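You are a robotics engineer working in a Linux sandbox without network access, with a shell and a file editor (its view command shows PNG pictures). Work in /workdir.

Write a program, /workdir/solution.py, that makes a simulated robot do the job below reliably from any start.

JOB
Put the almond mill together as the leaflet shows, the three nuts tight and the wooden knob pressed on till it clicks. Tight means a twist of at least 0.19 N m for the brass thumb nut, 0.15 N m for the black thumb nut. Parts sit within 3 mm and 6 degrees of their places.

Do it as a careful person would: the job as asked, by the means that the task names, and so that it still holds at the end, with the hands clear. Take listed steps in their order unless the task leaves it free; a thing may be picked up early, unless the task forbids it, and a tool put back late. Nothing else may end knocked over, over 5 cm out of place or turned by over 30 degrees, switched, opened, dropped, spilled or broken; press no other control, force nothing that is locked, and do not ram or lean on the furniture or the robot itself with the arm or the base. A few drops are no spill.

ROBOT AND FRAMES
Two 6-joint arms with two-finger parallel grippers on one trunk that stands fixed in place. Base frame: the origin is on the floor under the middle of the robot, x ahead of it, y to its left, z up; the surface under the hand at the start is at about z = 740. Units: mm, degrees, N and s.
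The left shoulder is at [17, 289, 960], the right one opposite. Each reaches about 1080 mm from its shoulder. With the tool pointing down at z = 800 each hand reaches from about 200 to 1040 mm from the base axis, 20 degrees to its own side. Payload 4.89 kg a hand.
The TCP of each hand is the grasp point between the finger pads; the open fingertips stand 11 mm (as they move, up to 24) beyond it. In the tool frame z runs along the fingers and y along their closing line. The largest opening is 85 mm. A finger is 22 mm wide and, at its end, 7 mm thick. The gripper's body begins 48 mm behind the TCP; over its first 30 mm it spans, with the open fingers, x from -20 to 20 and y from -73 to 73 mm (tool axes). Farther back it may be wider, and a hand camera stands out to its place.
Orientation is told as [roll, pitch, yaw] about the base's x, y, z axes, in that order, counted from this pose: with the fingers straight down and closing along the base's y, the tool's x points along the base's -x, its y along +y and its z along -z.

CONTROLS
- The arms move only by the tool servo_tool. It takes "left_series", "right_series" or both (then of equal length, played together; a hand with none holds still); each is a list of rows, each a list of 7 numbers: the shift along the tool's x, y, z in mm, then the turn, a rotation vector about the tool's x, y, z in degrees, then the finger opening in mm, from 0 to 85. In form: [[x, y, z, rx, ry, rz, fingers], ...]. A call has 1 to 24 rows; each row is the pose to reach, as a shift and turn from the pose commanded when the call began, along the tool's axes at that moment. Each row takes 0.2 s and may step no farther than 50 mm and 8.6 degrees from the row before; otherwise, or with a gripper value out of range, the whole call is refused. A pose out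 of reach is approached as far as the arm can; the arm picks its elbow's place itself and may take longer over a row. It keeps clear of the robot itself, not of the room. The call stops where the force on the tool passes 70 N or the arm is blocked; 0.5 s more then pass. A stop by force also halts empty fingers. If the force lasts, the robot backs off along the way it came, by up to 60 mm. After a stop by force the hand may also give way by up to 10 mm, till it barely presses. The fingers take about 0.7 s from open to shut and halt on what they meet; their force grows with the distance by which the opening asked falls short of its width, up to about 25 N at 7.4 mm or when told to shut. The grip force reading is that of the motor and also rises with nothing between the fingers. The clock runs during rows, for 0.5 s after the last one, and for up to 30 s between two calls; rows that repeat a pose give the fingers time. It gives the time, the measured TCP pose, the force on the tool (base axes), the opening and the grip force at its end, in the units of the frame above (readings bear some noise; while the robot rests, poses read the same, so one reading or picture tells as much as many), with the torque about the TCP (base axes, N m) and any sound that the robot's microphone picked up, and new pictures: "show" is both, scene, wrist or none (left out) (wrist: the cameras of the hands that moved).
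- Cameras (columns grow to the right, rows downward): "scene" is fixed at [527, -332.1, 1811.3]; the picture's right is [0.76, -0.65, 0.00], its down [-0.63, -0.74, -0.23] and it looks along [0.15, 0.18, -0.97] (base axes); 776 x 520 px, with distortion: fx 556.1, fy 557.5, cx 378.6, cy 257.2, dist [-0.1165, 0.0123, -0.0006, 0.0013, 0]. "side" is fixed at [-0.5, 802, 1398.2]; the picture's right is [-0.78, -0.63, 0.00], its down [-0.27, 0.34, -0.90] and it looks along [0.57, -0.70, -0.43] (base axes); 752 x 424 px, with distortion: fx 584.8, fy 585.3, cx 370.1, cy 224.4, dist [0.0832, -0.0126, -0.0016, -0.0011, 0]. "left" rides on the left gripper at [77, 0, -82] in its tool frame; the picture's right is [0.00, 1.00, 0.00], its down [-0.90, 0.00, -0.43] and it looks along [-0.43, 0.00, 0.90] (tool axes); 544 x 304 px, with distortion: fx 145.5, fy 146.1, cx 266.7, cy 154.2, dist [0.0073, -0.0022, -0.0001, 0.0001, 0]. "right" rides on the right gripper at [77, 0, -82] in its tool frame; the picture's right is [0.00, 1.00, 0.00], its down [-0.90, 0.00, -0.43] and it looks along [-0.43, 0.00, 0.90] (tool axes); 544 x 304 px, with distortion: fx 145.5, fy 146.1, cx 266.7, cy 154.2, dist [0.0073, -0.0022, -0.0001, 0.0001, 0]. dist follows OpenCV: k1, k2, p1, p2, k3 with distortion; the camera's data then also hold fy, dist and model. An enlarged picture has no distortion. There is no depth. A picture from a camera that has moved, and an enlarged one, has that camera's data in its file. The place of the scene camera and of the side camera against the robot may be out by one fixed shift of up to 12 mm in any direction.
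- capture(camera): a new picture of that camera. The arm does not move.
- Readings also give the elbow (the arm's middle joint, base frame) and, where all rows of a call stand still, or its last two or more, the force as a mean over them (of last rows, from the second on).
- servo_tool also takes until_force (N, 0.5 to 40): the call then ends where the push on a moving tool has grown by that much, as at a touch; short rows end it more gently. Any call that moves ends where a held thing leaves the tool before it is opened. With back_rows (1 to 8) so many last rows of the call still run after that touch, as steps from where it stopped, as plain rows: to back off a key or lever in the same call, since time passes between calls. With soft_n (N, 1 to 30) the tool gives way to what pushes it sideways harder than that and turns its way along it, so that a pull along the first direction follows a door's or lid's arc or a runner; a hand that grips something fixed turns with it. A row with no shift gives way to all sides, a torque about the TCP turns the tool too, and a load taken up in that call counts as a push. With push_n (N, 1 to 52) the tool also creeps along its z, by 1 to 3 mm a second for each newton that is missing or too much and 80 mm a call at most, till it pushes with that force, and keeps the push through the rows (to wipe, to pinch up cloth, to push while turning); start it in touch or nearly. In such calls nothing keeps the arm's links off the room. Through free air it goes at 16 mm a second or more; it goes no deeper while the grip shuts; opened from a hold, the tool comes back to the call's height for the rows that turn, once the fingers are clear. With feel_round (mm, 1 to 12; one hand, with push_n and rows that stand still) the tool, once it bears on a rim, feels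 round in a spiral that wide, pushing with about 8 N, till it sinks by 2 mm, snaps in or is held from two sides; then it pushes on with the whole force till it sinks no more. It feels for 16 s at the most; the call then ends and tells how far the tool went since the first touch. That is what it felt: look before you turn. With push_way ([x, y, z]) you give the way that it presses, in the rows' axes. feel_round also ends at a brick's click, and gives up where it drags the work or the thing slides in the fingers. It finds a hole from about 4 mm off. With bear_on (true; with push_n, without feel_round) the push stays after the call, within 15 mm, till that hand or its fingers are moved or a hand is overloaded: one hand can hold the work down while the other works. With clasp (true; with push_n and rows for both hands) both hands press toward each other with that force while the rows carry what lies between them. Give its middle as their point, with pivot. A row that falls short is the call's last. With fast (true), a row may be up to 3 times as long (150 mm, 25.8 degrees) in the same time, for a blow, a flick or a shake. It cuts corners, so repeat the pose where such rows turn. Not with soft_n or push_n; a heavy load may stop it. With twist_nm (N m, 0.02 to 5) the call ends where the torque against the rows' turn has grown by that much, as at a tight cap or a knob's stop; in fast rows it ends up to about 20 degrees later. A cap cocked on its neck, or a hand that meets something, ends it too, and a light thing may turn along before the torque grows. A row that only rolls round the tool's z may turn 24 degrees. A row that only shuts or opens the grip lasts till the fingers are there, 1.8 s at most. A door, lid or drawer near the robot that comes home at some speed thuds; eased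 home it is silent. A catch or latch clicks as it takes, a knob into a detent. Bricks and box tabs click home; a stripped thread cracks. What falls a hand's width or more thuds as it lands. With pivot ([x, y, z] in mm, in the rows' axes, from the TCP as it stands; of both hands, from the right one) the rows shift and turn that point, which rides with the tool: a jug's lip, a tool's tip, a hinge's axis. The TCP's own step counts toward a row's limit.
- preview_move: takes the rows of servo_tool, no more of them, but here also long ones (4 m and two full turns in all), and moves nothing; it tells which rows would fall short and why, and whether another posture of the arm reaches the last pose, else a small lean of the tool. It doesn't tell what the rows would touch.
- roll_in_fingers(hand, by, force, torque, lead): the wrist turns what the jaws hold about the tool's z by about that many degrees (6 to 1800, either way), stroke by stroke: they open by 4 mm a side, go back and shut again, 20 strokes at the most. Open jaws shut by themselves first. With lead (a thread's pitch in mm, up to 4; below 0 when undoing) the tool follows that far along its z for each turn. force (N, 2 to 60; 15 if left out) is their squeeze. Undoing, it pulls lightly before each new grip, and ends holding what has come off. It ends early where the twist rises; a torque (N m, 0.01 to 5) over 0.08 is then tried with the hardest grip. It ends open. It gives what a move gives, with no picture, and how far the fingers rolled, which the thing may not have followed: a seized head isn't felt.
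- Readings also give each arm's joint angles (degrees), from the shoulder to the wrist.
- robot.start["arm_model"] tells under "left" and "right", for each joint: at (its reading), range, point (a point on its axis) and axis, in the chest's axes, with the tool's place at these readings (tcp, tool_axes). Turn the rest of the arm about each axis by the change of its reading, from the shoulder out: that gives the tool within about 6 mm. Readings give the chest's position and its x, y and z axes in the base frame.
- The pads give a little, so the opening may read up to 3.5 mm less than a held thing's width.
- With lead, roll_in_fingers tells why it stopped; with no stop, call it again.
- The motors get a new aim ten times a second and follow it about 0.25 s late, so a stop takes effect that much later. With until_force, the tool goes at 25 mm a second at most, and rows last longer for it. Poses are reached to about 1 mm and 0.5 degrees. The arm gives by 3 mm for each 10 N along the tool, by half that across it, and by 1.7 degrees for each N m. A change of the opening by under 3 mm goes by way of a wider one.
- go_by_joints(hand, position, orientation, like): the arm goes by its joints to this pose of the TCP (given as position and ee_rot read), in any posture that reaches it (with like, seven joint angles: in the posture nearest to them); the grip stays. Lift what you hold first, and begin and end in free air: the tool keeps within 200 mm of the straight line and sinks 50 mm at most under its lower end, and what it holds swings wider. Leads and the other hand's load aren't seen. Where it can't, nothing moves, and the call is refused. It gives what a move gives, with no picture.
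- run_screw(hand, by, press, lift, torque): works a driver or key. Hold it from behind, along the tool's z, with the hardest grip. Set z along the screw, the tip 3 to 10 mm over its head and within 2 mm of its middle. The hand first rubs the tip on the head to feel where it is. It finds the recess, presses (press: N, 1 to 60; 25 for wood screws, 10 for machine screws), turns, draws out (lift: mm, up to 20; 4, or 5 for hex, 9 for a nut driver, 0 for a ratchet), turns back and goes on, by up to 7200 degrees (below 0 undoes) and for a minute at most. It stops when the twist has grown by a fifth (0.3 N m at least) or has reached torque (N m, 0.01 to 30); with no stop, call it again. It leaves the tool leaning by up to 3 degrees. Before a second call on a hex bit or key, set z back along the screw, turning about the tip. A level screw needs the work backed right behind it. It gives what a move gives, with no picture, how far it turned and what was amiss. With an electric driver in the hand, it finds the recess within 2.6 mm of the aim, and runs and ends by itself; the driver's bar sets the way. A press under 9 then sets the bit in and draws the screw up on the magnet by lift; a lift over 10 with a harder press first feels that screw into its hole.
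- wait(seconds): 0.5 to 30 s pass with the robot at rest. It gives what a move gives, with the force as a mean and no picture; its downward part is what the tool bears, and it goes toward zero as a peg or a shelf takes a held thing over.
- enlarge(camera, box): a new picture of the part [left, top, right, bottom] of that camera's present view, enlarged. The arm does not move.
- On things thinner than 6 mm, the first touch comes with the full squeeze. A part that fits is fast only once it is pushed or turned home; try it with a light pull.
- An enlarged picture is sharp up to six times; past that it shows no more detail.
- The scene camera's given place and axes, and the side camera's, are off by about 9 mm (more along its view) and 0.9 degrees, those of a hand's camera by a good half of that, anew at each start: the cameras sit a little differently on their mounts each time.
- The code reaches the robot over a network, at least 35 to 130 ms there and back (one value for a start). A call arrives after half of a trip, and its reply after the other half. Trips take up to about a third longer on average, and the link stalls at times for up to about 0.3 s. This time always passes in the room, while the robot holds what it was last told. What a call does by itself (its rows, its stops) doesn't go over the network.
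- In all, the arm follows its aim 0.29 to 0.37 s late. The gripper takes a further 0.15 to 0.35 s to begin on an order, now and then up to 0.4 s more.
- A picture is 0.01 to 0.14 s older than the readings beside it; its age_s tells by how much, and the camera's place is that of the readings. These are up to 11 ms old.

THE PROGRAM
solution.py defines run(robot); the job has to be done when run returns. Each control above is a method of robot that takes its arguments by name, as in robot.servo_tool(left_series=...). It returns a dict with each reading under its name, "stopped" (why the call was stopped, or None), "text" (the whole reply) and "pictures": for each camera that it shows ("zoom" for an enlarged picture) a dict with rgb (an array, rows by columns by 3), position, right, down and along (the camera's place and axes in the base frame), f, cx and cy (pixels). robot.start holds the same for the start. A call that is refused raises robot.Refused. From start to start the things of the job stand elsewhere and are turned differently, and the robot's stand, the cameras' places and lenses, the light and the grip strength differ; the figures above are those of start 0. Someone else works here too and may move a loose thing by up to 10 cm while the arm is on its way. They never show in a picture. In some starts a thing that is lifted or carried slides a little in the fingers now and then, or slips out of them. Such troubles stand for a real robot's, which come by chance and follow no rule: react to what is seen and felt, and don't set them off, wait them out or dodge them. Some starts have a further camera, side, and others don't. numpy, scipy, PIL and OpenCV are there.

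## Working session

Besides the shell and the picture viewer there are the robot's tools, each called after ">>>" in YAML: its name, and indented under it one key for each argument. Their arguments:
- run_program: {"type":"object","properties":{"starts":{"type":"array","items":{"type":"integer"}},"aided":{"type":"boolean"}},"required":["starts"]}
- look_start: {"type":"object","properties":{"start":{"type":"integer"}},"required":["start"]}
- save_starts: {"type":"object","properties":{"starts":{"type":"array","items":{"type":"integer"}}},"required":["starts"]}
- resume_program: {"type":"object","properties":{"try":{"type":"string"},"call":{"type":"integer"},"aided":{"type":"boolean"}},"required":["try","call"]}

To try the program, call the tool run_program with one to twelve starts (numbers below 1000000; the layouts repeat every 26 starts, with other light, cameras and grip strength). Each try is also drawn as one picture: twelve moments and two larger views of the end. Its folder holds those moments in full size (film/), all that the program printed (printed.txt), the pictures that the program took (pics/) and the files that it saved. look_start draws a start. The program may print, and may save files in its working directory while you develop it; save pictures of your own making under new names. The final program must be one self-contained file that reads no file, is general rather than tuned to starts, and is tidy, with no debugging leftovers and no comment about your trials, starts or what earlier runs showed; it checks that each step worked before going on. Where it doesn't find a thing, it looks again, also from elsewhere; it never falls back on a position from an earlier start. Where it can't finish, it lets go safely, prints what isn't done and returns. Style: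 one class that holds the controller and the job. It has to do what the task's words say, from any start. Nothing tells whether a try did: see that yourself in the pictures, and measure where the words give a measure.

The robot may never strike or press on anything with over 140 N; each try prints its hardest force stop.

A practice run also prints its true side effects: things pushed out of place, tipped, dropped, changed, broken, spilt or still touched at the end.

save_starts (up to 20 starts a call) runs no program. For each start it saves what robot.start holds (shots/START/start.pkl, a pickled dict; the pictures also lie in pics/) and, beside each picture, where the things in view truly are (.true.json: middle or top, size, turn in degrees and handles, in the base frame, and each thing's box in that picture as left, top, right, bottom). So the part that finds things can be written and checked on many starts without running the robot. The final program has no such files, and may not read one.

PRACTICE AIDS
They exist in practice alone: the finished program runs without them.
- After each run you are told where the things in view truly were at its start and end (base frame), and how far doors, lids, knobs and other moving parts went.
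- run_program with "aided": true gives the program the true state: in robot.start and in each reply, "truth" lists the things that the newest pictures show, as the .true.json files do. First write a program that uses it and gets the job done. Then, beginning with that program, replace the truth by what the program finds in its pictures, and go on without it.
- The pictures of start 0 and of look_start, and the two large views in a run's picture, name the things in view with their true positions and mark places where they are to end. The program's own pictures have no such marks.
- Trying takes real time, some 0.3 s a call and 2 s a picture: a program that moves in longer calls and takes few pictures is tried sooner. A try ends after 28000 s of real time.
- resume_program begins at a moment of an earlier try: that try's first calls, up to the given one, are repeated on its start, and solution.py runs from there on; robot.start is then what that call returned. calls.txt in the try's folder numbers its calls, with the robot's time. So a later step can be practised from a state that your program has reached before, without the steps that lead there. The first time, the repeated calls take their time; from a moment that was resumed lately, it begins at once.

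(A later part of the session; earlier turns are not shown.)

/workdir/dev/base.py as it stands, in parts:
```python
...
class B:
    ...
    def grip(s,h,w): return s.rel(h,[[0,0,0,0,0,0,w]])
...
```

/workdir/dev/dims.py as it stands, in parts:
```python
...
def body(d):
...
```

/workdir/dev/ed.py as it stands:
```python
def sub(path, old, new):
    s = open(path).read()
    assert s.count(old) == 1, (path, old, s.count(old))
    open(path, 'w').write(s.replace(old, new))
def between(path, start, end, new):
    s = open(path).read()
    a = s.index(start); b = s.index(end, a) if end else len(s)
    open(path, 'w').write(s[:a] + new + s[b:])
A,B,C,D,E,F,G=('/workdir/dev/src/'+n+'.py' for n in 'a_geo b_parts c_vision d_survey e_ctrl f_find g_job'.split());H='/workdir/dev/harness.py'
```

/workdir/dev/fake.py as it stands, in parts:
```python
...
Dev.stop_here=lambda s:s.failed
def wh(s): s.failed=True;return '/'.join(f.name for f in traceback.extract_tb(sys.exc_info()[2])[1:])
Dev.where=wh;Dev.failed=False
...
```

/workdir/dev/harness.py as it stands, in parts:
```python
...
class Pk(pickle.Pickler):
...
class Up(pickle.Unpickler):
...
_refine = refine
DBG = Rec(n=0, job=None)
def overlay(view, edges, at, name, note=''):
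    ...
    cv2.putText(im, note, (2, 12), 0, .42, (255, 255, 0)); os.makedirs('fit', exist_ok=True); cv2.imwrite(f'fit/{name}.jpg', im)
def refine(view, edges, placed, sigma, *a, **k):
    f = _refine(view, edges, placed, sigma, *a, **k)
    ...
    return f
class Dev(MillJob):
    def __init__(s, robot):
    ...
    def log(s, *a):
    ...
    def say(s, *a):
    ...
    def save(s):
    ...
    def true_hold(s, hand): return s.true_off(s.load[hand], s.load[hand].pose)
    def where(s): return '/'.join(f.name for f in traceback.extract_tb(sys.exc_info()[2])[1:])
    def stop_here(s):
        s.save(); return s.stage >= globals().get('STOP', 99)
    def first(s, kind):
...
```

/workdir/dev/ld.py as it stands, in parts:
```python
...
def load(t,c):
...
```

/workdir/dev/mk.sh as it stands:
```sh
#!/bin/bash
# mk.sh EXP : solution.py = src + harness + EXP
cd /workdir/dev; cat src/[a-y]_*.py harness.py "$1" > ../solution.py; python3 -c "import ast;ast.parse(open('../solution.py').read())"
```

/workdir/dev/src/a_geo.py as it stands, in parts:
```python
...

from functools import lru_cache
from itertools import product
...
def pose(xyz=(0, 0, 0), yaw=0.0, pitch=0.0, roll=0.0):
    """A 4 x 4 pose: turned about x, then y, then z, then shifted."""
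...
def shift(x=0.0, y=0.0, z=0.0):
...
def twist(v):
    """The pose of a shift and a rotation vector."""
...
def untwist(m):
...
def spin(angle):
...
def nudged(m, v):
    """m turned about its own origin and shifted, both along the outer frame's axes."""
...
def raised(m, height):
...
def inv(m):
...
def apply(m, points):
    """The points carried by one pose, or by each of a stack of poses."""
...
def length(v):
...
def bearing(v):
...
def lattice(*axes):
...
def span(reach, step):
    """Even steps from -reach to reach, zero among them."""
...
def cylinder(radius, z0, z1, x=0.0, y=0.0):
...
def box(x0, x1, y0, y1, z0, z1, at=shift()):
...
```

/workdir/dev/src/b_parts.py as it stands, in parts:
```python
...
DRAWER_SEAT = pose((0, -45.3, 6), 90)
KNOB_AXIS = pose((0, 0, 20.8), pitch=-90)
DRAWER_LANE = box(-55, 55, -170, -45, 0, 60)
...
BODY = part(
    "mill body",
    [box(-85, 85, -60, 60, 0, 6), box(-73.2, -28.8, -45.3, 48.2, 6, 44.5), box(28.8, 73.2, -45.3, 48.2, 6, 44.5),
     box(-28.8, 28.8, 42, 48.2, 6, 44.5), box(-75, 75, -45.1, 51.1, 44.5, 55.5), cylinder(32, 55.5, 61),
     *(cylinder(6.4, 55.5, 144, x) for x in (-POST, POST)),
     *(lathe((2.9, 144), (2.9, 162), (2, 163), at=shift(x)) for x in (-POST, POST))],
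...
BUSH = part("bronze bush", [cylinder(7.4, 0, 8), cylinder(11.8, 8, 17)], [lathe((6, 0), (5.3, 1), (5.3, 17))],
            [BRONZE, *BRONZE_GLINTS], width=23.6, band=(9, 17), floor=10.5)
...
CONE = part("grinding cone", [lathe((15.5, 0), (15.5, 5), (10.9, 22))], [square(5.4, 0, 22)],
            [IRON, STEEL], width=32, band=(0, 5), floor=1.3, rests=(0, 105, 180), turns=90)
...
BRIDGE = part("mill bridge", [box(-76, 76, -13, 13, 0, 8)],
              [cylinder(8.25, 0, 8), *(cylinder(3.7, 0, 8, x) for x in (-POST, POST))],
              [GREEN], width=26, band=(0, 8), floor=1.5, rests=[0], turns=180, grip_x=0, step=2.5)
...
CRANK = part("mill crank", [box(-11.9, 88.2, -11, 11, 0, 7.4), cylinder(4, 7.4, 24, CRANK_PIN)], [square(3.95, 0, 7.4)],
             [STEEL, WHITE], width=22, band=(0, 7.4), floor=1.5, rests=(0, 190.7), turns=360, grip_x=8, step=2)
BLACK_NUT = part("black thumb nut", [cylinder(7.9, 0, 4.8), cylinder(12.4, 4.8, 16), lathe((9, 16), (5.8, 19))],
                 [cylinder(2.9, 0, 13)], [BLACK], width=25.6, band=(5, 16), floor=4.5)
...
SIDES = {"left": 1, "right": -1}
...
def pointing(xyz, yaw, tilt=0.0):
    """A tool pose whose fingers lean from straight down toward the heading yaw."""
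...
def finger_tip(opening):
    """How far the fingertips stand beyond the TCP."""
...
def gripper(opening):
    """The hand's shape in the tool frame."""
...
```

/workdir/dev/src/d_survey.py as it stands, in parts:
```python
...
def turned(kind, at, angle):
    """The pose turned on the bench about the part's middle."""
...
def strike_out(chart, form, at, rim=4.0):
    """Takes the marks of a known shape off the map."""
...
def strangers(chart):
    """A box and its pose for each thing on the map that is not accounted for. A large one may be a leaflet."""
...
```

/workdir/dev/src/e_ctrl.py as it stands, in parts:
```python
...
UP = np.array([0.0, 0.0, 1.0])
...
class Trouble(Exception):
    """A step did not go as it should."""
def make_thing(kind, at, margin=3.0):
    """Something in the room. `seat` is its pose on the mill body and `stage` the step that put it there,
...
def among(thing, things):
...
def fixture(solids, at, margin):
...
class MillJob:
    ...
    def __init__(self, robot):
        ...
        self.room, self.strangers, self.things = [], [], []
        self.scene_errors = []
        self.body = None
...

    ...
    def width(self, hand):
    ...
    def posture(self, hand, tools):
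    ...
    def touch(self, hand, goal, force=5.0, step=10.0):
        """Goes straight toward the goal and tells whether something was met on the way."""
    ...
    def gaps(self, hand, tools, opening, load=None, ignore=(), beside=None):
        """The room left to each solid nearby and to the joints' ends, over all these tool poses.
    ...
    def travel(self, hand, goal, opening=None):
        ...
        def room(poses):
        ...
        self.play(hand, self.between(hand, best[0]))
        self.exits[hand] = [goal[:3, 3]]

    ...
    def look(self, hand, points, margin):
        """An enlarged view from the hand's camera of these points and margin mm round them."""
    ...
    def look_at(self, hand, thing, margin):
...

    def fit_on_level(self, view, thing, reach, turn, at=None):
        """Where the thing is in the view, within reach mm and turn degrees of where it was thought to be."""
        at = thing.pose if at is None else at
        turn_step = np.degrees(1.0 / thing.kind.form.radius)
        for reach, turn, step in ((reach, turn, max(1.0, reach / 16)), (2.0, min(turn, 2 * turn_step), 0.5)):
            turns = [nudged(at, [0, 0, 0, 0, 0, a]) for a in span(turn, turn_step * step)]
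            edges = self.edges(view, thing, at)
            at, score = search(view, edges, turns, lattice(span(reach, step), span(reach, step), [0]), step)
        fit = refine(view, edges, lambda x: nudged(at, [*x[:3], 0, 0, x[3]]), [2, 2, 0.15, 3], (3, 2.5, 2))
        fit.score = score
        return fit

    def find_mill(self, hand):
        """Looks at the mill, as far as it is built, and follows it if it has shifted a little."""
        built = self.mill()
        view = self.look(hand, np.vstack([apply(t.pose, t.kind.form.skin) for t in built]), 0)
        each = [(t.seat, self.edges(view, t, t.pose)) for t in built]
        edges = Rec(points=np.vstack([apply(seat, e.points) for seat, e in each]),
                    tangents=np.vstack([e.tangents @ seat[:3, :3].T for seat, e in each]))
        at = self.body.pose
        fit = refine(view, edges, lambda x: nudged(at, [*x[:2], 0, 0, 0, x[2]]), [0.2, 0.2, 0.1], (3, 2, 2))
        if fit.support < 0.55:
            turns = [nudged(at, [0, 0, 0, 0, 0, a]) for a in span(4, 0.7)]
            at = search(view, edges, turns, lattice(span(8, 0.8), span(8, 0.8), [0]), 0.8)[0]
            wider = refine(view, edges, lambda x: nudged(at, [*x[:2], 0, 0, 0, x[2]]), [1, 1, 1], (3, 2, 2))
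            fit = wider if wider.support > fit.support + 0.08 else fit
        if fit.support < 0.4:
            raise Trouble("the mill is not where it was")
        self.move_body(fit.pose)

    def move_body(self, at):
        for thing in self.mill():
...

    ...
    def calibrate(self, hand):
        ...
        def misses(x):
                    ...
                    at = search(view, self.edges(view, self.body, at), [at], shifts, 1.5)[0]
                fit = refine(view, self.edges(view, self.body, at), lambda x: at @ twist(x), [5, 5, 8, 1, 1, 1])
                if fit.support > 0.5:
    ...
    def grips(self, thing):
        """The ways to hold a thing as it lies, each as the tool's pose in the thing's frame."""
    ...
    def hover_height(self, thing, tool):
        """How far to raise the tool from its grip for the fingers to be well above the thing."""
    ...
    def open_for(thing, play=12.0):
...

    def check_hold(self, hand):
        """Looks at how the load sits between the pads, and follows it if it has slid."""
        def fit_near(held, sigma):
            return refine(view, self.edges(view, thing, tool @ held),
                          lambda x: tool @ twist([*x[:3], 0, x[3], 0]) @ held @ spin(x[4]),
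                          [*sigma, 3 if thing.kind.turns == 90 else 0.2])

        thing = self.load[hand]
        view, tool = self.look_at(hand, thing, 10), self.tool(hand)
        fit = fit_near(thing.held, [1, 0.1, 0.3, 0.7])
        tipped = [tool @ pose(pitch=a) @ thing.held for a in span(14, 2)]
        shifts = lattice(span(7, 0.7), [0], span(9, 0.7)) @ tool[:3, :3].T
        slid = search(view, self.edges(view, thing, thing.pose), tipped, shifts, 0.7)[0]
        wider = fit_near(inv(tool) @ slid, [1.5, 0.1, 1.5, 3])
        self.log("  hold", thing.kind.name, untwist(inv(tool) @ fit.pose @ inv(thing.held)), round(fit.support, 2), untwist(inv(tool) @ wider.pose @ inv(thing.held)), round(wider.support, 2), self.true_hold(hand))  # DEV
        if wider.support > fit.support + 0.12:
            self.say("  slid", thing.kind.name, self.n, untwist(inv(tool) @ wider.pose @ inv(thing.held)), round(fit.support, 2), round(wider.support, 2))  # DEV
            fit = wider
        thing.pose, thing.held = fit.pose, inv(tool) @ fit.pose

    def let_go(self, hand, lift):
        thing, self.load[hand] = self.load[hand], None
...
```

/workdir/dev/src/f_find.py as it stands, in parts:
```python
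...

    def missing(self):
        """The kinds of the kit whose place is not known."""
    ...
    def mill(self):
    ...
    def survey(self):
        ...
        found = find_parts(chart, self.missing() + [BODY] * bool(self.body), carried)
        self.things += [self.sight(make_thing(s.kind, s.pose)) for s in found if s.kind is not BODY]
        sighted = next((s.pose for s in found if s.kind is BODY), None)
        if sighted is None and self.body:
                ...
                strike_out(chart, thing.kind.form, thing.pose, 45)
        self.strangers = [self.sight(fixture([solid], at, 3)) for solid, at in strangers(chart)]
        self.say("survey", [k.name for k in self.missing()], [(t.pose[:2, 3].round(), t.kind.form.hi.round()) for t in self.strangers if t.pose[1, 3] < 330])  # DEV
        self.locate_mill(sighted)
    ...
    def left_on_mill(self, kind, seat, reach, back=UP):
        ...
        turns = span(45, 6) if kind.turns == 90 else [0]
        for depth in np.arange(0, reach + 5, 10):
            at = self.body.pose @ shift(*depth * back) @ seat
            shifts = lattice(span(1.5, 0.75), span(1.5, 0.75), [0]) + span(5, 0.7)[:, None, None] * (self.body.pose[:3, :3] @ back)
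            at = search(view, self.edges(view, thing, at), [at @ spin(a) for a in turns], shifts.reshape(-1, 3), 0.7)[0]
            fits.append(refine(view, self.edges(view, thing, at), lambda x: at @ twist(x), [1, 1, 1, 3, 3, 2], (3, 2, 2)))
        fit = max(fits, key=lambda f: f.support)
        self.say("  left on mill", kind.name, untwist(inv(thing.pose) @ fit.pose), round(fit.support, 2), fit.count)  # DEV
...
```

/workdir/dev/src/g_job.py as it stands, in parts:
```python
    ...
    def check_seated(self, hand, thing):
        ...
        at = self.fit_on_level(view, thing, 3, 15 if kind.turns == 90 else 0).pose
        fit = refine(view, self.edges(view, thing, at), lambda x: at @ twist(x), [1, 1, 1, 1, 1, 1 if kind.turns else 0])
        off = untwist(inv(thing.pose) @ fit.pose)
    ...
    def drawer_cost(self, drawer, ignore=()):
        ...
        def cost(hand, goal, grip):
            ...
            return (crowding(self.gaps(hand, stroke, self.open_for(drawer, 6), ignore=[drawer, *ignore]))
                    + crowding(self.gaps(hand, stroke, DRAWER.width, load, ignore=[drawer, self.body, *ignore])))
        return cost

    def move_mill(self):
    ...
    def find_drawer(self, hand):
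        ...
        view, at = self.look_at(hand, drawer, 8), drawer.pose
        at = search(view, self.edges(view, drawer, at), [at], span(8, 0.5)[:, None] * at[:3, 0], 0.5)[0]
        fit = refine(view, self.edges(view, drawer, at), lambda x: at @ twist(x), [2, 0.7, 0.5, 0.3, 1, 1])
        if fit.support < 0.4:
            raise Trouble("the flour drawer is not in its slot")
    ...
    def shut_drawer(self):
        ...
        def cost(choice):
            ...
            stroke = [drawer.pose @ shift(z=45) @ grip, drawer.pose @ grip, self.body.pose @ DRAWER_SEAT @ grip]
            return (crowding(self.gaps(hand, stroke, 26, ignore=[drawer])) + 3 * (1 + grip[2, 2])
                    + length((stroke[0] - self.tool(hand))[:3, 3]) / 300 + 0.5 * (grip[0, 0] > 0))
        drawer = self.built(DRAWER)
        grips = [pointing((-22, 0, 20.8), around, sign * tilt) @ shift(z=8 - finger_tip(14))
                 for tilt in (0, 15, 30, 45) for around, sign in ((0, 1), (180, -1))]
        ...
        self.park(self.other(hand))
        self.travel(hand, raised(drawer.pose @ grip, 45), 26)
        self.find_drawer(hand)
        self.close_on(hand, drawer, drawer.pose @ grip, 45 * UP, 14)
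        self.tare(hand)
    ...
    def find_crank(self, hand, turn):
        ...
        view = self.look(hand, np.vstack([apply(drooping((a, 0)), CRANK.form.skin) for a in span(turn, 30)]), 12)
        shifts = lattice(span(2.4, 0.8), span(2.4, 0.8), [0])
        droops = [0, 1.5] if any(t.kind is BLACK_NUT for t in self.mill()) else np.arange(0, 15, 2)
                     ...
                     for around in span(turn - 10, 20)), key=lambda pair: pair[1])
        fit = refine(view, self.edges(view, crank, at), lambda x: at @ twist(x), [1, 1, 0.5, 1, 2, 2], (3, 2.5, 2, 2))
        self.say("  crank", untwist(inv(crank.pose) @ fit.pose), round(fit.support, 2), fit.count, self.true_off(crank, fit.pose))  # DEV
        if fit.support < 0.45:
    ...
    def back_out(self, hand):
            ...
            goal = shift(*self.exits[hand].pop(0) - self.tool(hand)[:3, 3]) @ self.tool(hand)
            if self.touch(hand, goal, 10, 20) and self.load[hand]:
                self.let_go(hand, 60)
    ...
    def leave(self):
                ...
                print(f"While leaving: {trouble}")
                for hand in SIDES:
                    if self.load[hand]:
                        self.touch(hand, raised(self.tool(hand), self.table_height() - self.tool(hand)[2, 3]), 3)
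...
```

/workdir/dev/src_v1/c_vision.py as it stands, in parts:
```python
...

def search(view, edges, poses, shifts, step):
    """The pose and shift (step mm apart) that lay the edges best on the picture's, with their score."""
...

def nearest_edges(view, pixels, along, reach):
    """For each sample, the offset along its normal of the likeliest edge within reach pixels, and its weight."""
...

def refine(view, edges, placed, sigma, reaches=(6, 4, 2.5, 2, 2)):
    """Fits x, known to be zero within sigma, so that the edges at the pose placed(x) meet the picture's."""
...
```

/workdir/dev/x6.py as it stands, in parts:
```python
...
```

View /workdir/dev/a.png

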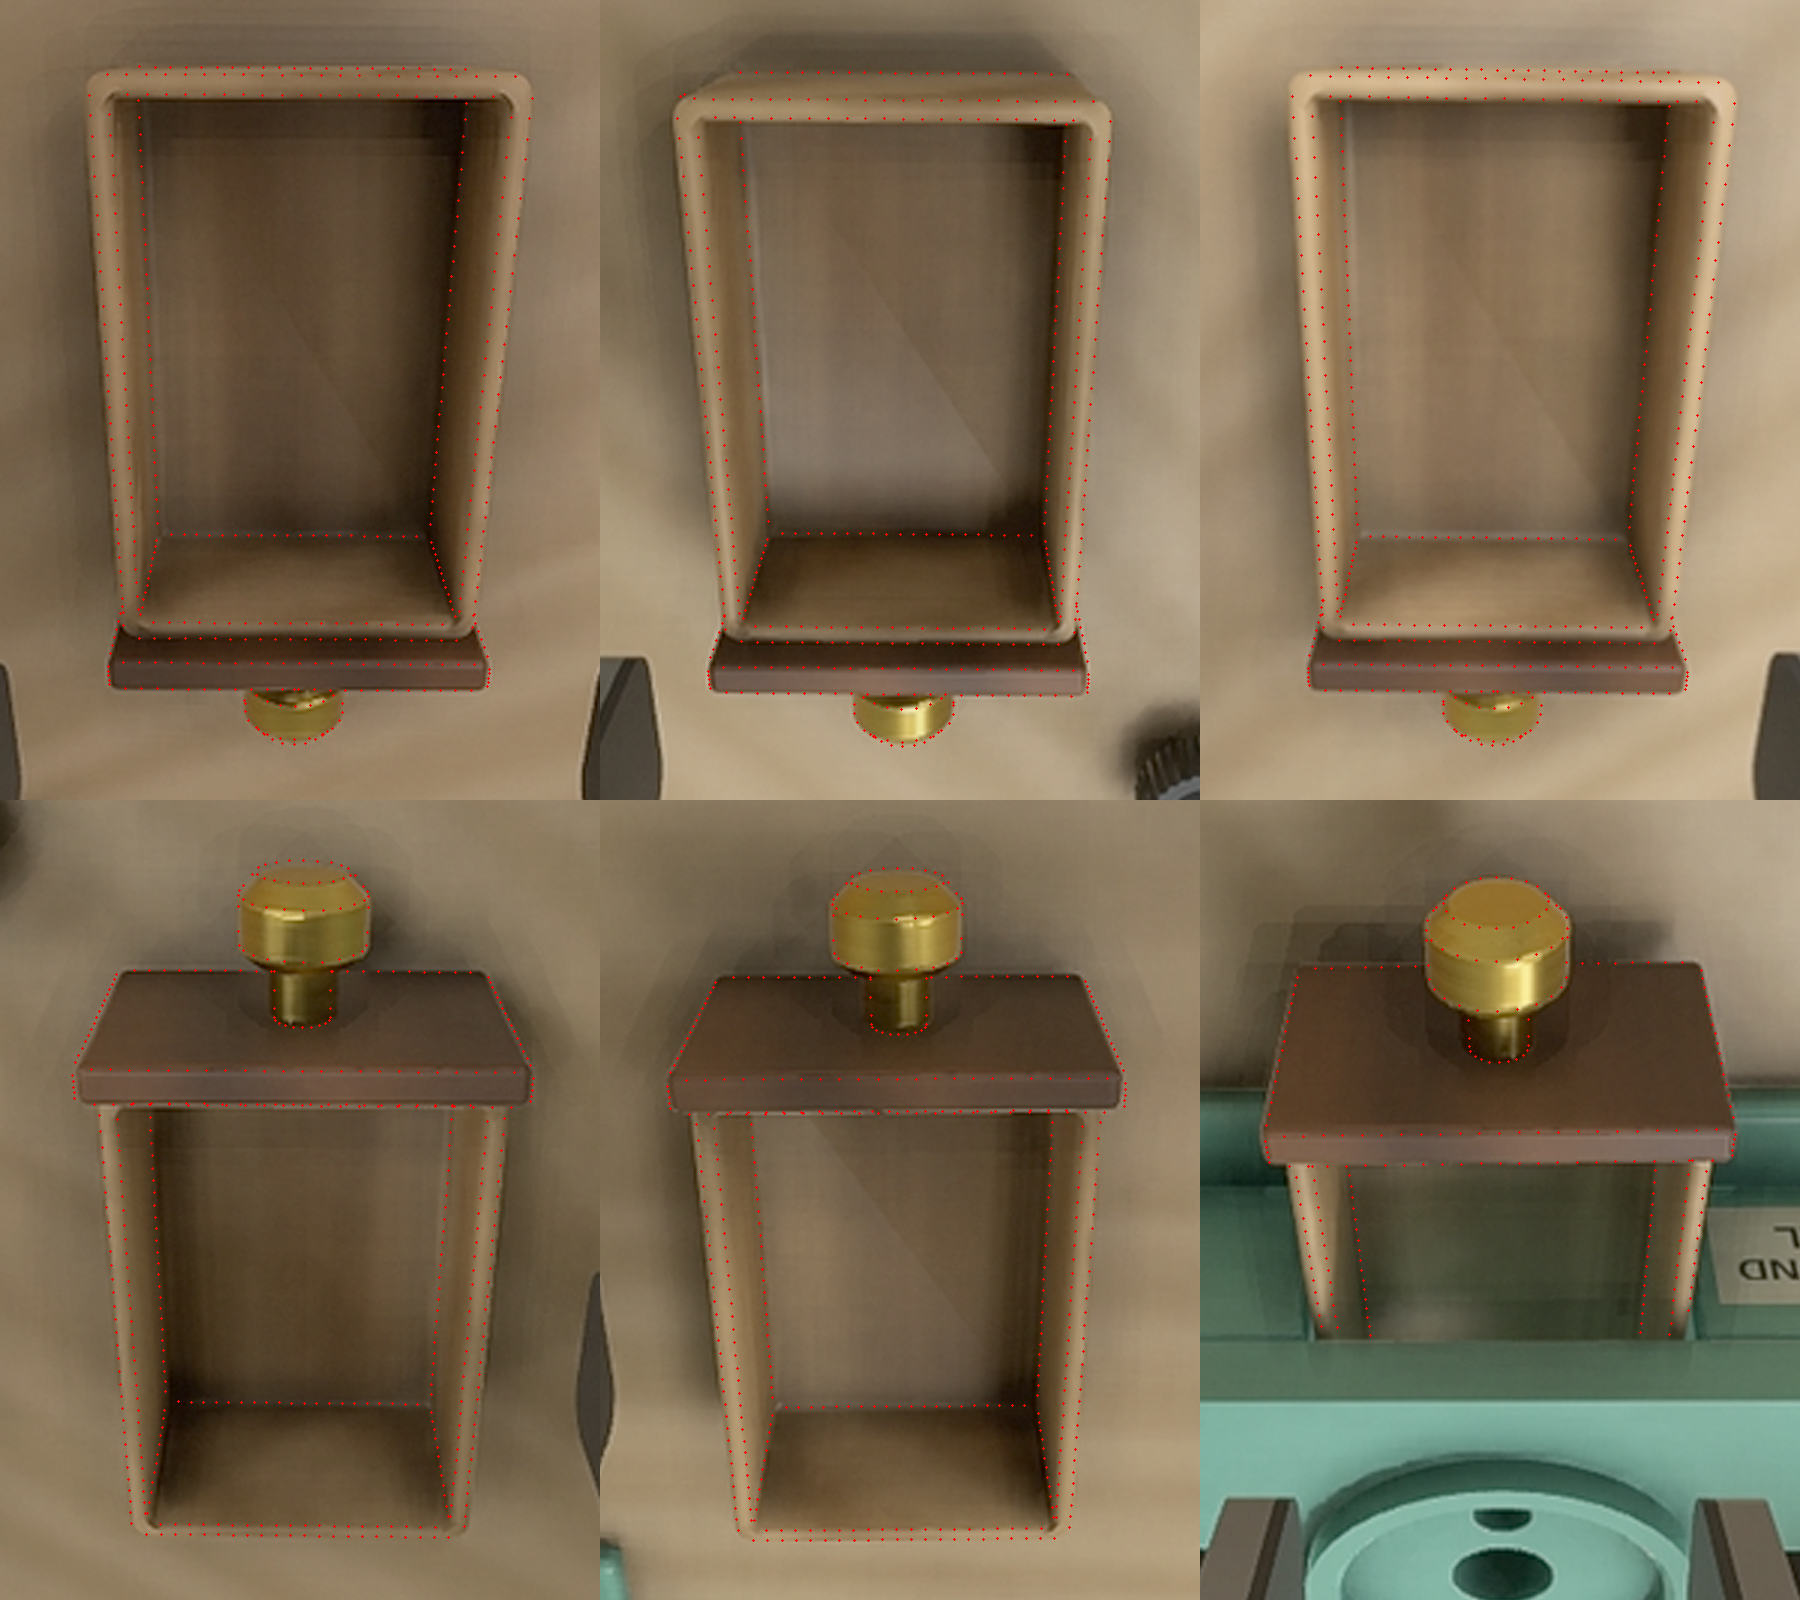

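```bash
cd /workdir/dev; python3 - <<'EOF'
from ed import *
between(C,'def search(','def nearest_edges(','''def scores(view, edges, poses, shifts, step):
    """How well the edges lie on the picture's, for each pose and each of the shifts (step mm apart)."""
    if len(edges.points) < 10:
        return np.zeros((len(poses), len(shifts)))
    middle = apply(poses[0], edges.points.mean(0))
    eye = inv(view.camera)
    blur = 0.5 * step * view.f / max(apply(eye, middle)[2], 30)
    field = cv2.GaussianBlur(view.field, (0, 0), max(blur, 0.5)) * max(1.0, blur / 2) ** 0.5
    few = slice(None, None, len(edges.points) // 300 + 1)
    edges = Rec(points=edges.points[few], tangents=edges.tangents[few])
    rows = []
    for at in poses:
        tx, ty = edge_pixels(view, edges, at)[1].T
        pixels = project(view, apply(eye @ at, edges.points) + (shifts @ eye[:3, :3].T)[:, None])
        got = sample(field, pixels, cv2.BORDER_CONSTANT)
        rows.append((got[..., 0] @ (ty * ty - tx * tx) - got[..., 1] @ (2 * tx * ty)) / len(tx))
    return np.array(rows)


def search(view, edges, poses, shifts, step):
    """The best of the shifted poses, with its score."""
    score = scores(view, edges, poses, shifts, step)
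    row, column = divmod(score.argmax(), len(shifts))
    return shift(*shifts[column]) @ poses[row], score.max()


''')
sub(C,'reaches=(6, 4, 2.5, 2, 2)','reaches=(3, 2.5, 2, 2)')
open(C,'a').write('''def match(view, edges, poses, shifts, step, moved, sigma):
    """Refines the few best of the shifted poses, as moved(pose, x) allows, and returns the fit with most support."""
    marks = np.vstack([edges.points[::len(edges.points) // 12 + 1], np.zeros(3)])
    starts = []
    for best in np.argsort(-scores(view, edges, poses, shifts, step), axis=None)[:300]:
        row, column = divmod(best, len(shifts))
        at = shift(*shifts[column]) @ poses[row]
        if len(starts) < 6 and all(length(apply(at - other, marks)).max() > 2 * step for other in starts):
            starts.append(at)
    return max((refine(view, edges, partial(moved, at), sigma) for at in starts), key=lambda fit: fit.support)


def on_plane(at, x):
    return nudged(at, [*x[:3], 0, 0, x[3]])


def in_space(at, x):
    return at @ twist(x)


def level_shifts(reach, step):
    return lattice(span(reach, step), span(reach, step), [0])


''')
sub(A,'from functools import lru_cache','from functools import lru_cache, partial')
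sub(D,'lattice(span(reach, step), span(reach, step), [0]), step)','level_shifts(reach, step), step)')
between(E,'    def fit_on_level(','    def move_body(','''    def fit_on_level(self, view, thing, reach, turn, at=None):
        """Where the thing is in the view, within reach mm and turn degrees of where it was thought to be."""
        at = thing.pose if at is None else at
        turn_step, step = np.degrees(1.0 / thing.kind.form.radius), max(1.0, reach / 16)
        turns = [turned(thing.kind, at, angle) for angle in span(turn, turn_step * step)]
        at = search(view, self.edges(view, thing, at), turns, level_shifts(reach, step), step)[0]
        turns = [turned(thing.kind, at, angle) for angle in span(min(turn, 4 * turn_step), 0.6 * turn_step)]
        return match(view, self.edges(view, thing, at), turns, level_shifts(3, 0.6), 0.6, on_plane, [2, 2, 0.15, 3])

    def find_mill(self, hand):
        """Looks at the mill, as far as it is built and in sight, and follows it if it has shifted a little."""
        view = self.look(hand, np.vstack([apply(t.pose, t.kind.form.skin) for t in self.mill()]), 0)
        each = [(t.seat, self.edges(view, t, t.pose)) for t in self.mill()]
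        edges = Rec(points=np.vstack([apply(seat, e.points) for seat, e in each]),
                    tangents=np.vstack([e.tangents @ seat[:3, :3].T for seat, e in each]))
        if len(edges.points) < 80:
            return
        fit = refine(view, edges, partial(on_plane, self.body.pose), [0.2, 0.2, 0, 0.1])
        turns = [self.body.pose @ spin(angle) for angle in span(4, 0.7)]
        wider = match(view, edges, turns, level_shifts(8, 0.8), 0.8, on_plane, [1, 1, 0, 1])
        fit = wider if wider.support > fit.support + 0.06 else fit
        if fit.support < 0.4:
            raise Trouble("the mill is not where it was")
        self.move_body(fit.pose)

''')
sub(E,'lambda x: at @ twist(x), [5, 5, 8, 1, 1, 1])','partial(in_space, at), [5, 5, 8, 1, 1, 1], (6, 4, 2.5, 2, 2))')
between(E,'    def check_hold(','    def let_go(','''    def check_hold(self, hand):
        """Looks at how the load sits between the pads, and follows it if it has slid."""
        def in_pads(at, x):
            return tool @ twist([*x[:3], 0, x[3], 0]) @ inv(tool) @ at @ spin(x[4])

        thing = self.load[hand]
        view, tool, long = self.look_at(hand, thing, 10), self.tool(hand), thing.kind.grip_x is not None
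        edges, skew = self.edges(view, thing, thing.pose), 3 if thing.kind.turns == 90 else 1 if long else 0.2
        fit = refine(view, edges, partial(in_pads, thing.pose), [1, 0.1, 0.3, 0.7, skew])
        tipped = [in_pads(thing.pose, [0, 0, 0, *turns]) for turns in lattice(span(14, 2), span(1.5 * long, 1.5))]
        shifts = lattice(span(7, 0.7), [0], span(9, 0.7)) @ tool[:3, :3].T
        wider = match(view, edges, tipped, shifts, 0.7, in_pads, [1.5, 0.2, 1.5, 3, skew])
        self.log("  hold", thing.kind.name, untwist(inv(tool) @ fit.pose @ inv(thing.held)), round(fit.support, 2), untwist(inv(tool) @ wider.pose @ inv(thing.held)), round(wider.support, 2), self.true_hold(hand))  # DEV
        if wider.support > fit.support + (0.06 if long else 0.13):
            self.say("  slid", thing.kind.name, self.n, untwist(inv(tool) @ wider.pose @ inv(thing.held)), round(fit.support, 2), round(wider.support, 2))  # DEV
            fit = wider
        thing.pose, thing.held = fit.pose, inv(tool) @ fit.pose

''')
sub(E,'self.exits[hand] = [goal[:3, 3]]','self.exits[hand] = [self.tool(hand)[:3, 3]]')
sub(G,'if self.touch(hand, goal, 10, 20) and self.load[hand]:','if length((goal - self.tool(hand))[:3, 3]) > 3 and self.touch(hand, goal, 10, 20) and self.load[hand]:')
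sub(F,'''            shifts = lattice(span(1.5, 0.75), span(1.5, 0.75), [0]) + span(5, 0.7)[:, None, None] * (self.body.pose[:3, :3] @ back)
            at = search(view, self.edges(view, thing, at), [at @ spin(a) for a in turns], shifts.reshape(-1, 3), 0.7)[0]
            fits.append(refine(view, self.edges(view, thing, at), lambda x: at @ twist(x), [1, 1, 1, 3, 3, 2], (3, 2, 2)))
''','''            fits.append(match(view, self.edges(view, thing, at), [at @ spin(a) for a in turns], shifts, 0.7,
                              in_space, [1, 1, 1, 3, 3, 2]))
''')
sub(F,'''        for depth in np.arange(0, reach + 5, 10):''','''        shifts = np.vstack([level_shifts(1.4, 0.7) + d * self.body.pose[:3, :3] @ back for d in span(5, 0.7)])
        for depth in np.arange(0, reach + 5, 10):''')
sub(G,'fit = refine(view, self.edges(view, thing, at), lambda x: at @ twist(x), [1, 1, 1, 1, 1, 1 if kind.turns else 0])','fit = refine(view, self.edges(view, thing, at), partial(in_space, at), [1, 1, 1, 1, 1, 1 if kind.turns else 0], (6, 4, 2.5, 2))')
sub(G,'''        at = search(view, self.edges(view, drawer, at), [at], span(8, 0.5)[:, None] * at[:3, 0], 0.5)[0]
        fit = refine(view, self.edges(view, drawer, at), lambda x: at @ twist(x), [2, 0.7, 0.5, 0.3, 1, 1])
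''','''        fit = match(view, self.edges(view, drawer, at), [at], span(8, 0.5)[:, None] * at[:3, 0], 0.5,
                    in_space, [2, 0.7, 0.5, 0.3, 1, 1])
''')
sub(G,'''        fit = refine(view, self.edges(view, crank, at), lambda x: at @ twist(x), [1, 1, 0.5, 1, 2, 2], (3, 2.5, 2, 2))
''','''        fit = match(view, self.edges(view, crank, at), [at @ pose(pitch=a, yaw=b) for a, b in lattice(span(2, 1), span(1, 1))],
                    lattice(span(1.8, 0.6), span(1.8, 0.6), span(0.6, 0.6)), 0.6, in_space, [1, 1, 0.5, 1, 2, 2])
''')
sub(G,'shifts = lattice(span(2.4, 0.8), span(2.4, 0.8), [0])','shifts = level_shifts(2.4, 0.8)')
sub(G,'self.gaps(hand, stroke, 26, ignore=[drawer])','self.gaps(hand, stroke, 30, ignore=[drawer])')
sub(G,'shift(z=8 - finger_tip(14))','shift(z=8 - finger_tip(DRAWER_KNOB))')
sub(G,'45), 26)','45), 30)')
sub(G,'45 * UP, 14)','45 * UP, DRAWER_KNOB)')
sub(B,'KNOB_AXIS = pose','DRAWER_KNOB = 17.8\nKNOB_AXIS = pose')
sub(G,'''ignore=[drawer, self.body, *ignore])))
''','''ignore=[drawer, self.body, *ignore]))
                    + 1.5 * (grip[0, 0] < 0))
''')
# survey: arms struck out narrowly first, doubted sightings
between(F,'''        for hand in SIDES:
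            strike_out(chart, gripper''','    def missing(','''        self.strike_arms(chart, 6)
        return chart

    def strike_arms(self, chart, rim):
        for hand in SIDES:
            strike_out(chart, gripper(round(self.width(hand))), self.tool(hand), rim)
            arm = self.posture(hand, [self.tool(hand)])
            for ball, radius in zip(arm.balls[0], arm.radii):
                if ball[2] + 2 * radius < chart.camera[2, 3]:
                    strike_out(chart, Rec(solids=[cylinder(radius, -radius, radius)]), shift(*ball), rim)

''')
sub(F,'''        self.things += [self.sight(make_thing(s.kind, s.pose)) for s in found if s.kind is not BODY]
''','''        doubtful = [s for s in found if any(s.kind is kind and length(s.pose[:3, 3] - place) < 6 for kind, place in self.misses)]
        self.things += [self.sight(make_thing(s.kind, s.pose)) for s in found if s.kind is not BODY and not among(s, doubtful)]
''')
sub(F,'''        self.strangers = [self.sight(fixture([solid], at, 3)) for solid, at in strangers(chart)]
''','''        self.strike_arms(chart, 45)
        unknown = [*strangers(chart), *((box(*np.c_[s.kind.form.lo, s.kind.form.hi].ravel()), s.pose) for s in doubtful)]
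        self.strangers = [self.sight(fixture([solid], at, 3)) for solid, at in unknown]
''')
sub(E,'''        if fit.support < 0.4:
            raise Trouble(f"the {kind.name} is not where it was")
''','''        if fit.support < 0.4:
            if thing.sighted is not None:
                self.misses.append((kind, thing.sighted[:3, 3]))
            raise Trouble(f"the {kind.name} is not where it was")
''')
sub(E,'self.scene_errors = []','self.scene_errors, self.misses = [], []')
between(H,'def refine(view','class Dev(','''_match = match
def report(view, edges, f):
    if DBG.job is not None and not getattr(DBG, 'quiet', False):
        DBG.n += 1; who = '/'.join(x.name for x in traceback.extract_stack()[-4:-2])
        note = f'{DBG.job.n}.{DBG.n} {who} sup {f.support:.2f} n {f.count}'
        overlay(view, edges, f.pose, f'{DBG.job.n:03d}_{DBG.n}', note); DBG.job.log('  fit', note, f.x, '->', f.pose[:3, 3], round(bearing(f.pose[:3, 0]), 1))
    return f
def refine(view, edges, *a, **k):
    return report(view, edges, _refine(view, edges, *a, **k))
def match(view, edges, *a):
    DBG.quiet = True; f = _match(view, edges, *a); DBG.quiet = False
    return report(view, edges, f)
''')
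sub(H,"s.save(); return s.stage >= globals().get('STOP', 99)","s.save(); return s.stage >= globals().get('STOP', 99) or s.wh.count(s.stage) >= globals().get('MOST', 3)")
sub(H,"def where(s): return","wh = []\n    def where(s): s.wh = s.wh + [s.stage]; return")
sub('fake.py',"def wh(s): s.failed=True;","def wh(s): s.failed=True;Pk(open(f'/tmp/fail{s.robot.n}.pkl','wb')).dump({k:v for k,v in s.__dict__.items() if k not in('robot','logf')});")
EOF
./mk.sh x6.py; rm -f /tmp/fp17.pkl; export OMP_NUM_THREADS=1; (timeout 570 python3 fake.py 3 7 13 > /tmp/fa.txt 2>&1 &) ; timeout 570 python3 fake.py 14 15 16 17 > /tmp/fb.txt 2>&1; sleep 5; cat /tmp/fa.txt /tmp/fb.txt | grep  "==\|Trouble\|survey\|Error"
cat > why.py <<'EOF'
exec(open('/workdir/dev/ld.py').read())
from collections import Counter
def fail(n):
    s=Dev.__new__(Dev);s.__dict__.update(Up(open(f'/tmp/fail{n}.pkl','rb')).load());s.logf=sys.stdout;return s
def limit(s,hand,tools,opening,**k):
    if s.posture(hand,tools).room.min()<0: return 'reach',round(s.posture(hand,tools).room.min(),1)
    R,S,T=s.room,s.strangers,s.things;out=[]
    for i,t in enumerate([None]+R+S+T):
        s.room=s.strangers=[];s.things=[t] if t else [];out.append((round(s.gaps(hand,tools,opening,**k).min(),1),t.kind.name+(str(i) if t.kind.name=='fixture' else '') if t else 'table/arm'))
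    s.room,s.strangers,s.things=R,S,T;return min(out)[::-1]
def pick(s,t,n=8):
    out=[]
    for g in s.grips(t):
        for h in SIDES:
            tool=t.pose@g.at;st=[raised(tool,z) for z in np.linspace(0,s.hover_height(t,tool),3)]
            out.append((round(s.gaps(h,st,s.open_for(t)).min(),1),h,round(np.degrees(np.arccos(min(1,-tool[2,2])))),round(bearing(-tool[:3,0])),st))
    out.sort(key=lambda o:-o[0]);print(t.kind.name,t.pose[:3,3],round(bearing(t.pose[:3,0])),len(out))
    for o in out[:n]: print('  ',o[:4],limit(s,o[1],o[4],s.open_for(t)))
EOF
cat > e6.py <<'EOF'
exec(open('/workdir/dev/why.py').read())
for n,k in((7,CRANK),(14,BUSH),(16,BUSH),(15,BRIDGE),(13,CONE)):
    s=fail(n);print('==',n,'body',s.body.pose[:3,3],'leaflet',s.room[0].pose[:3,3],'walls',[t.pose[:2,3] for t in s.room[1:]]);pick(s,s.loose(k),4)
s=fail(3);t=s.loose(BLACK_NUT);pick(s,t,3);st=s.plan_steadying(s.built(CRANK).pose);print(st.hand,st.cost,s.body.pose[:3,3],s.room[0].pose[:3,3])
for h in SIDES: print(h,[limit(s,h,[pointing(apply(s.body.pose,[0,0,200+z]),y) for z in(0,37)],32,ignore=[t]) for y in(0,90,-90)])
EOF
python3 e6.py
```

```text
== 3
survey ['mill body'] []
Trouble with the black nut: no way to take the black thumb nut
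== 7
survey ['mill body'] []
Trouble with the crank: no way to take the mill crank
== 13
survey ['mill body'] [(array([840., 319.]), array([21., 14., 46.])), (array([777., 319.]), array([22., 14., 46.]))]
Trouble with the cone: no clear way for the left arm
== 14
survey ['mill body'] []
Trouble with the lower bush: no way to take the bronze bush
== 15
survey ['mill body'] []
Trouble with the bridge: no way to take the mill bridge
== 16
survey ['mill body'] []
Trouble with the lower bush: no way to take the bronze bush
== 17
survey ['mill body'] []
== 7 body [ 755. -120.  740.] leaflet [ 924.43 -140.18  740.  ] walls [array([1148.6 ,   29.04]), array([  -8.82, -640.04])]
mill crank [ 685.54 -522.1   740.  ] 4 36
   (np.float64(-0.2), 'right', 60, -176) ('reach', np.float64(-0.2))
   (np.float64(-28.2), 'right', 30, 4) ('fixture3', np.float64(-28.2))
   (np.float64(-28.2), 'right', 30, -176) ('fixture3', np.float64(-28.2))
   (np.float64(-28.6), 'right', 15, 4) ('fixture3', np.float64(-28.6))
== 14 body [ 728. -162.  740.] leaflet [ 884.4  -181.82  740.  ] walls [array([1093.44,  -17.71]), array([  31.93, -693.88])]
bronze bush [848.94   7.92 740.  ] 0 432
   (np.float64(-0.0), 'left', 45, 150) ('reach', np.float64(-0.0))
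   (np.float64(-0.3), 'right', 45, -150) ('reach', np.float64(-0.3))
   (np.float64(-0.4), 'right', 15, -75) ('reach', np.float64(-0.4))
   (np.float64(-0.4), 'right', 15, 105) ('reach', np.float64(-0.4))
== 16 body [758. -56. 740.] leaflet [861.92 -15.12 740.  ] walls [array([1093.26,  -11.86]), array([  10.57, -598.31])]
bronze bush [782.5  71.3 740. ] 0 432
   (np.float64(-0.0), 'left', 60, 150) ('reach', np.float64(-0.0))
   (np.float64(-0.2), 'right', 45, -165) ('reach', np.float64(-0.2))
   (np.float64(-0.5), 'left', 30, 15) ('reach', np.float64(-0.5))
   (np.float64(-0.5), 'left', 30, -165) ('reach', np.float64(-0.5))
== 15 body [ 747. -155.  740.] leaflet [ 933.45 -177.42  740.  ] walls [array([1145.66,  -16.72]), array([  19.43, -699.65])]
mill bridge [ 970.83 -526.82  740.  ] 26 36
   (np.float64(-1.2), 'right', 0, 26) ('reach', np.float64(-1.2))
   (np.float64(-1.2), 'right', 0, -154) ('reach', np.float64(-1.2))
   (np.float64(-14.9), 'right', 15, 26) ('reach', np.float64(-14.9))
   (np.float64(-14.9), 'right', 15, -154) ('reach', np.float64(-14.9))
== 13 body [ 691. -156.  740.] leaflet [ 883.18 -184.48  740.  ] walls [array([1090.7 ,   34.51]), array([   1.81, -695.04])]
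grinding cone [ 531.4 -175.5  740. ] 5 432
   (np.float64(2.7), 'left', 0, 5) ('black thumb nut', np.float64(2.7))
   (np.float64(2.7), 'right', 0, 5) ('black thumb nut', np.float64(2.7))
   (np.float64(2.7), 'left', 0, 20) ('black thumb nut', np.float64(2.7))
   (np.float64(2.7), 'right', 0, 20) ('black thumb nut', np.float64(2.7))
black thumb nut [ 705. -275.  740.] 0 432
   (np.float64(4.0), 'right', 0, 0) ('black thumb nut', np.float64(4.0))
   (np.float64(4.0), 'right', 0, 15) ('black thumb nut', np.float64(4.0))
   (np.float64(4.0), 'right', 0, 30) ('black thumb nut', np.float64(4.0))
right 2.2027108124794097 [707. -77. 740.] [865.36 -60.22 740.  ]
left [('mill crank', np.float64(-4.2)), ('mill crank', np.float64(-4.2)), ('mill crank', np.float64(-4.2))]
right [('mill crank', np.float64(-4.2)), ('mill crank', np.float64(-4.2)), ('mill crank', np.float64(-4.2))]
```

```bash
cd /workdir/dev && ls && wc -l src/*.py
```

```text
a.png
b.png
base.py
body.pkl
c.png
cal0.py
cal1.py
col0.py
d.png
dims.py
dims2.py
e1.py
e2.py
e3.py
e4.py
e5.py
e6.py
ed.py
fake.py
g0.png
g1.png
geo.py
harness.py
ld.py
leaf.png
leaf_a.png
leaf_b.png
leaf_c.png
m.py
mk.sh
mosaic.py
room0.py
shapes0.py
src
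src_v0
src_v1
sv.py
t0.py
t1.py
t2.py
u.py
why.py
x1.py
x2.py
x3.py
x4.py
x5.py
x6.py
xlib.py
   198 src/a_geo.py
   146 src/b_parts.py
   146 src/c_vision.py
   238 src/d_survey.py
   470 src/e_ctrl.py
   194 src/f_find.py
   634 src/g_job.py
  2026 total
```

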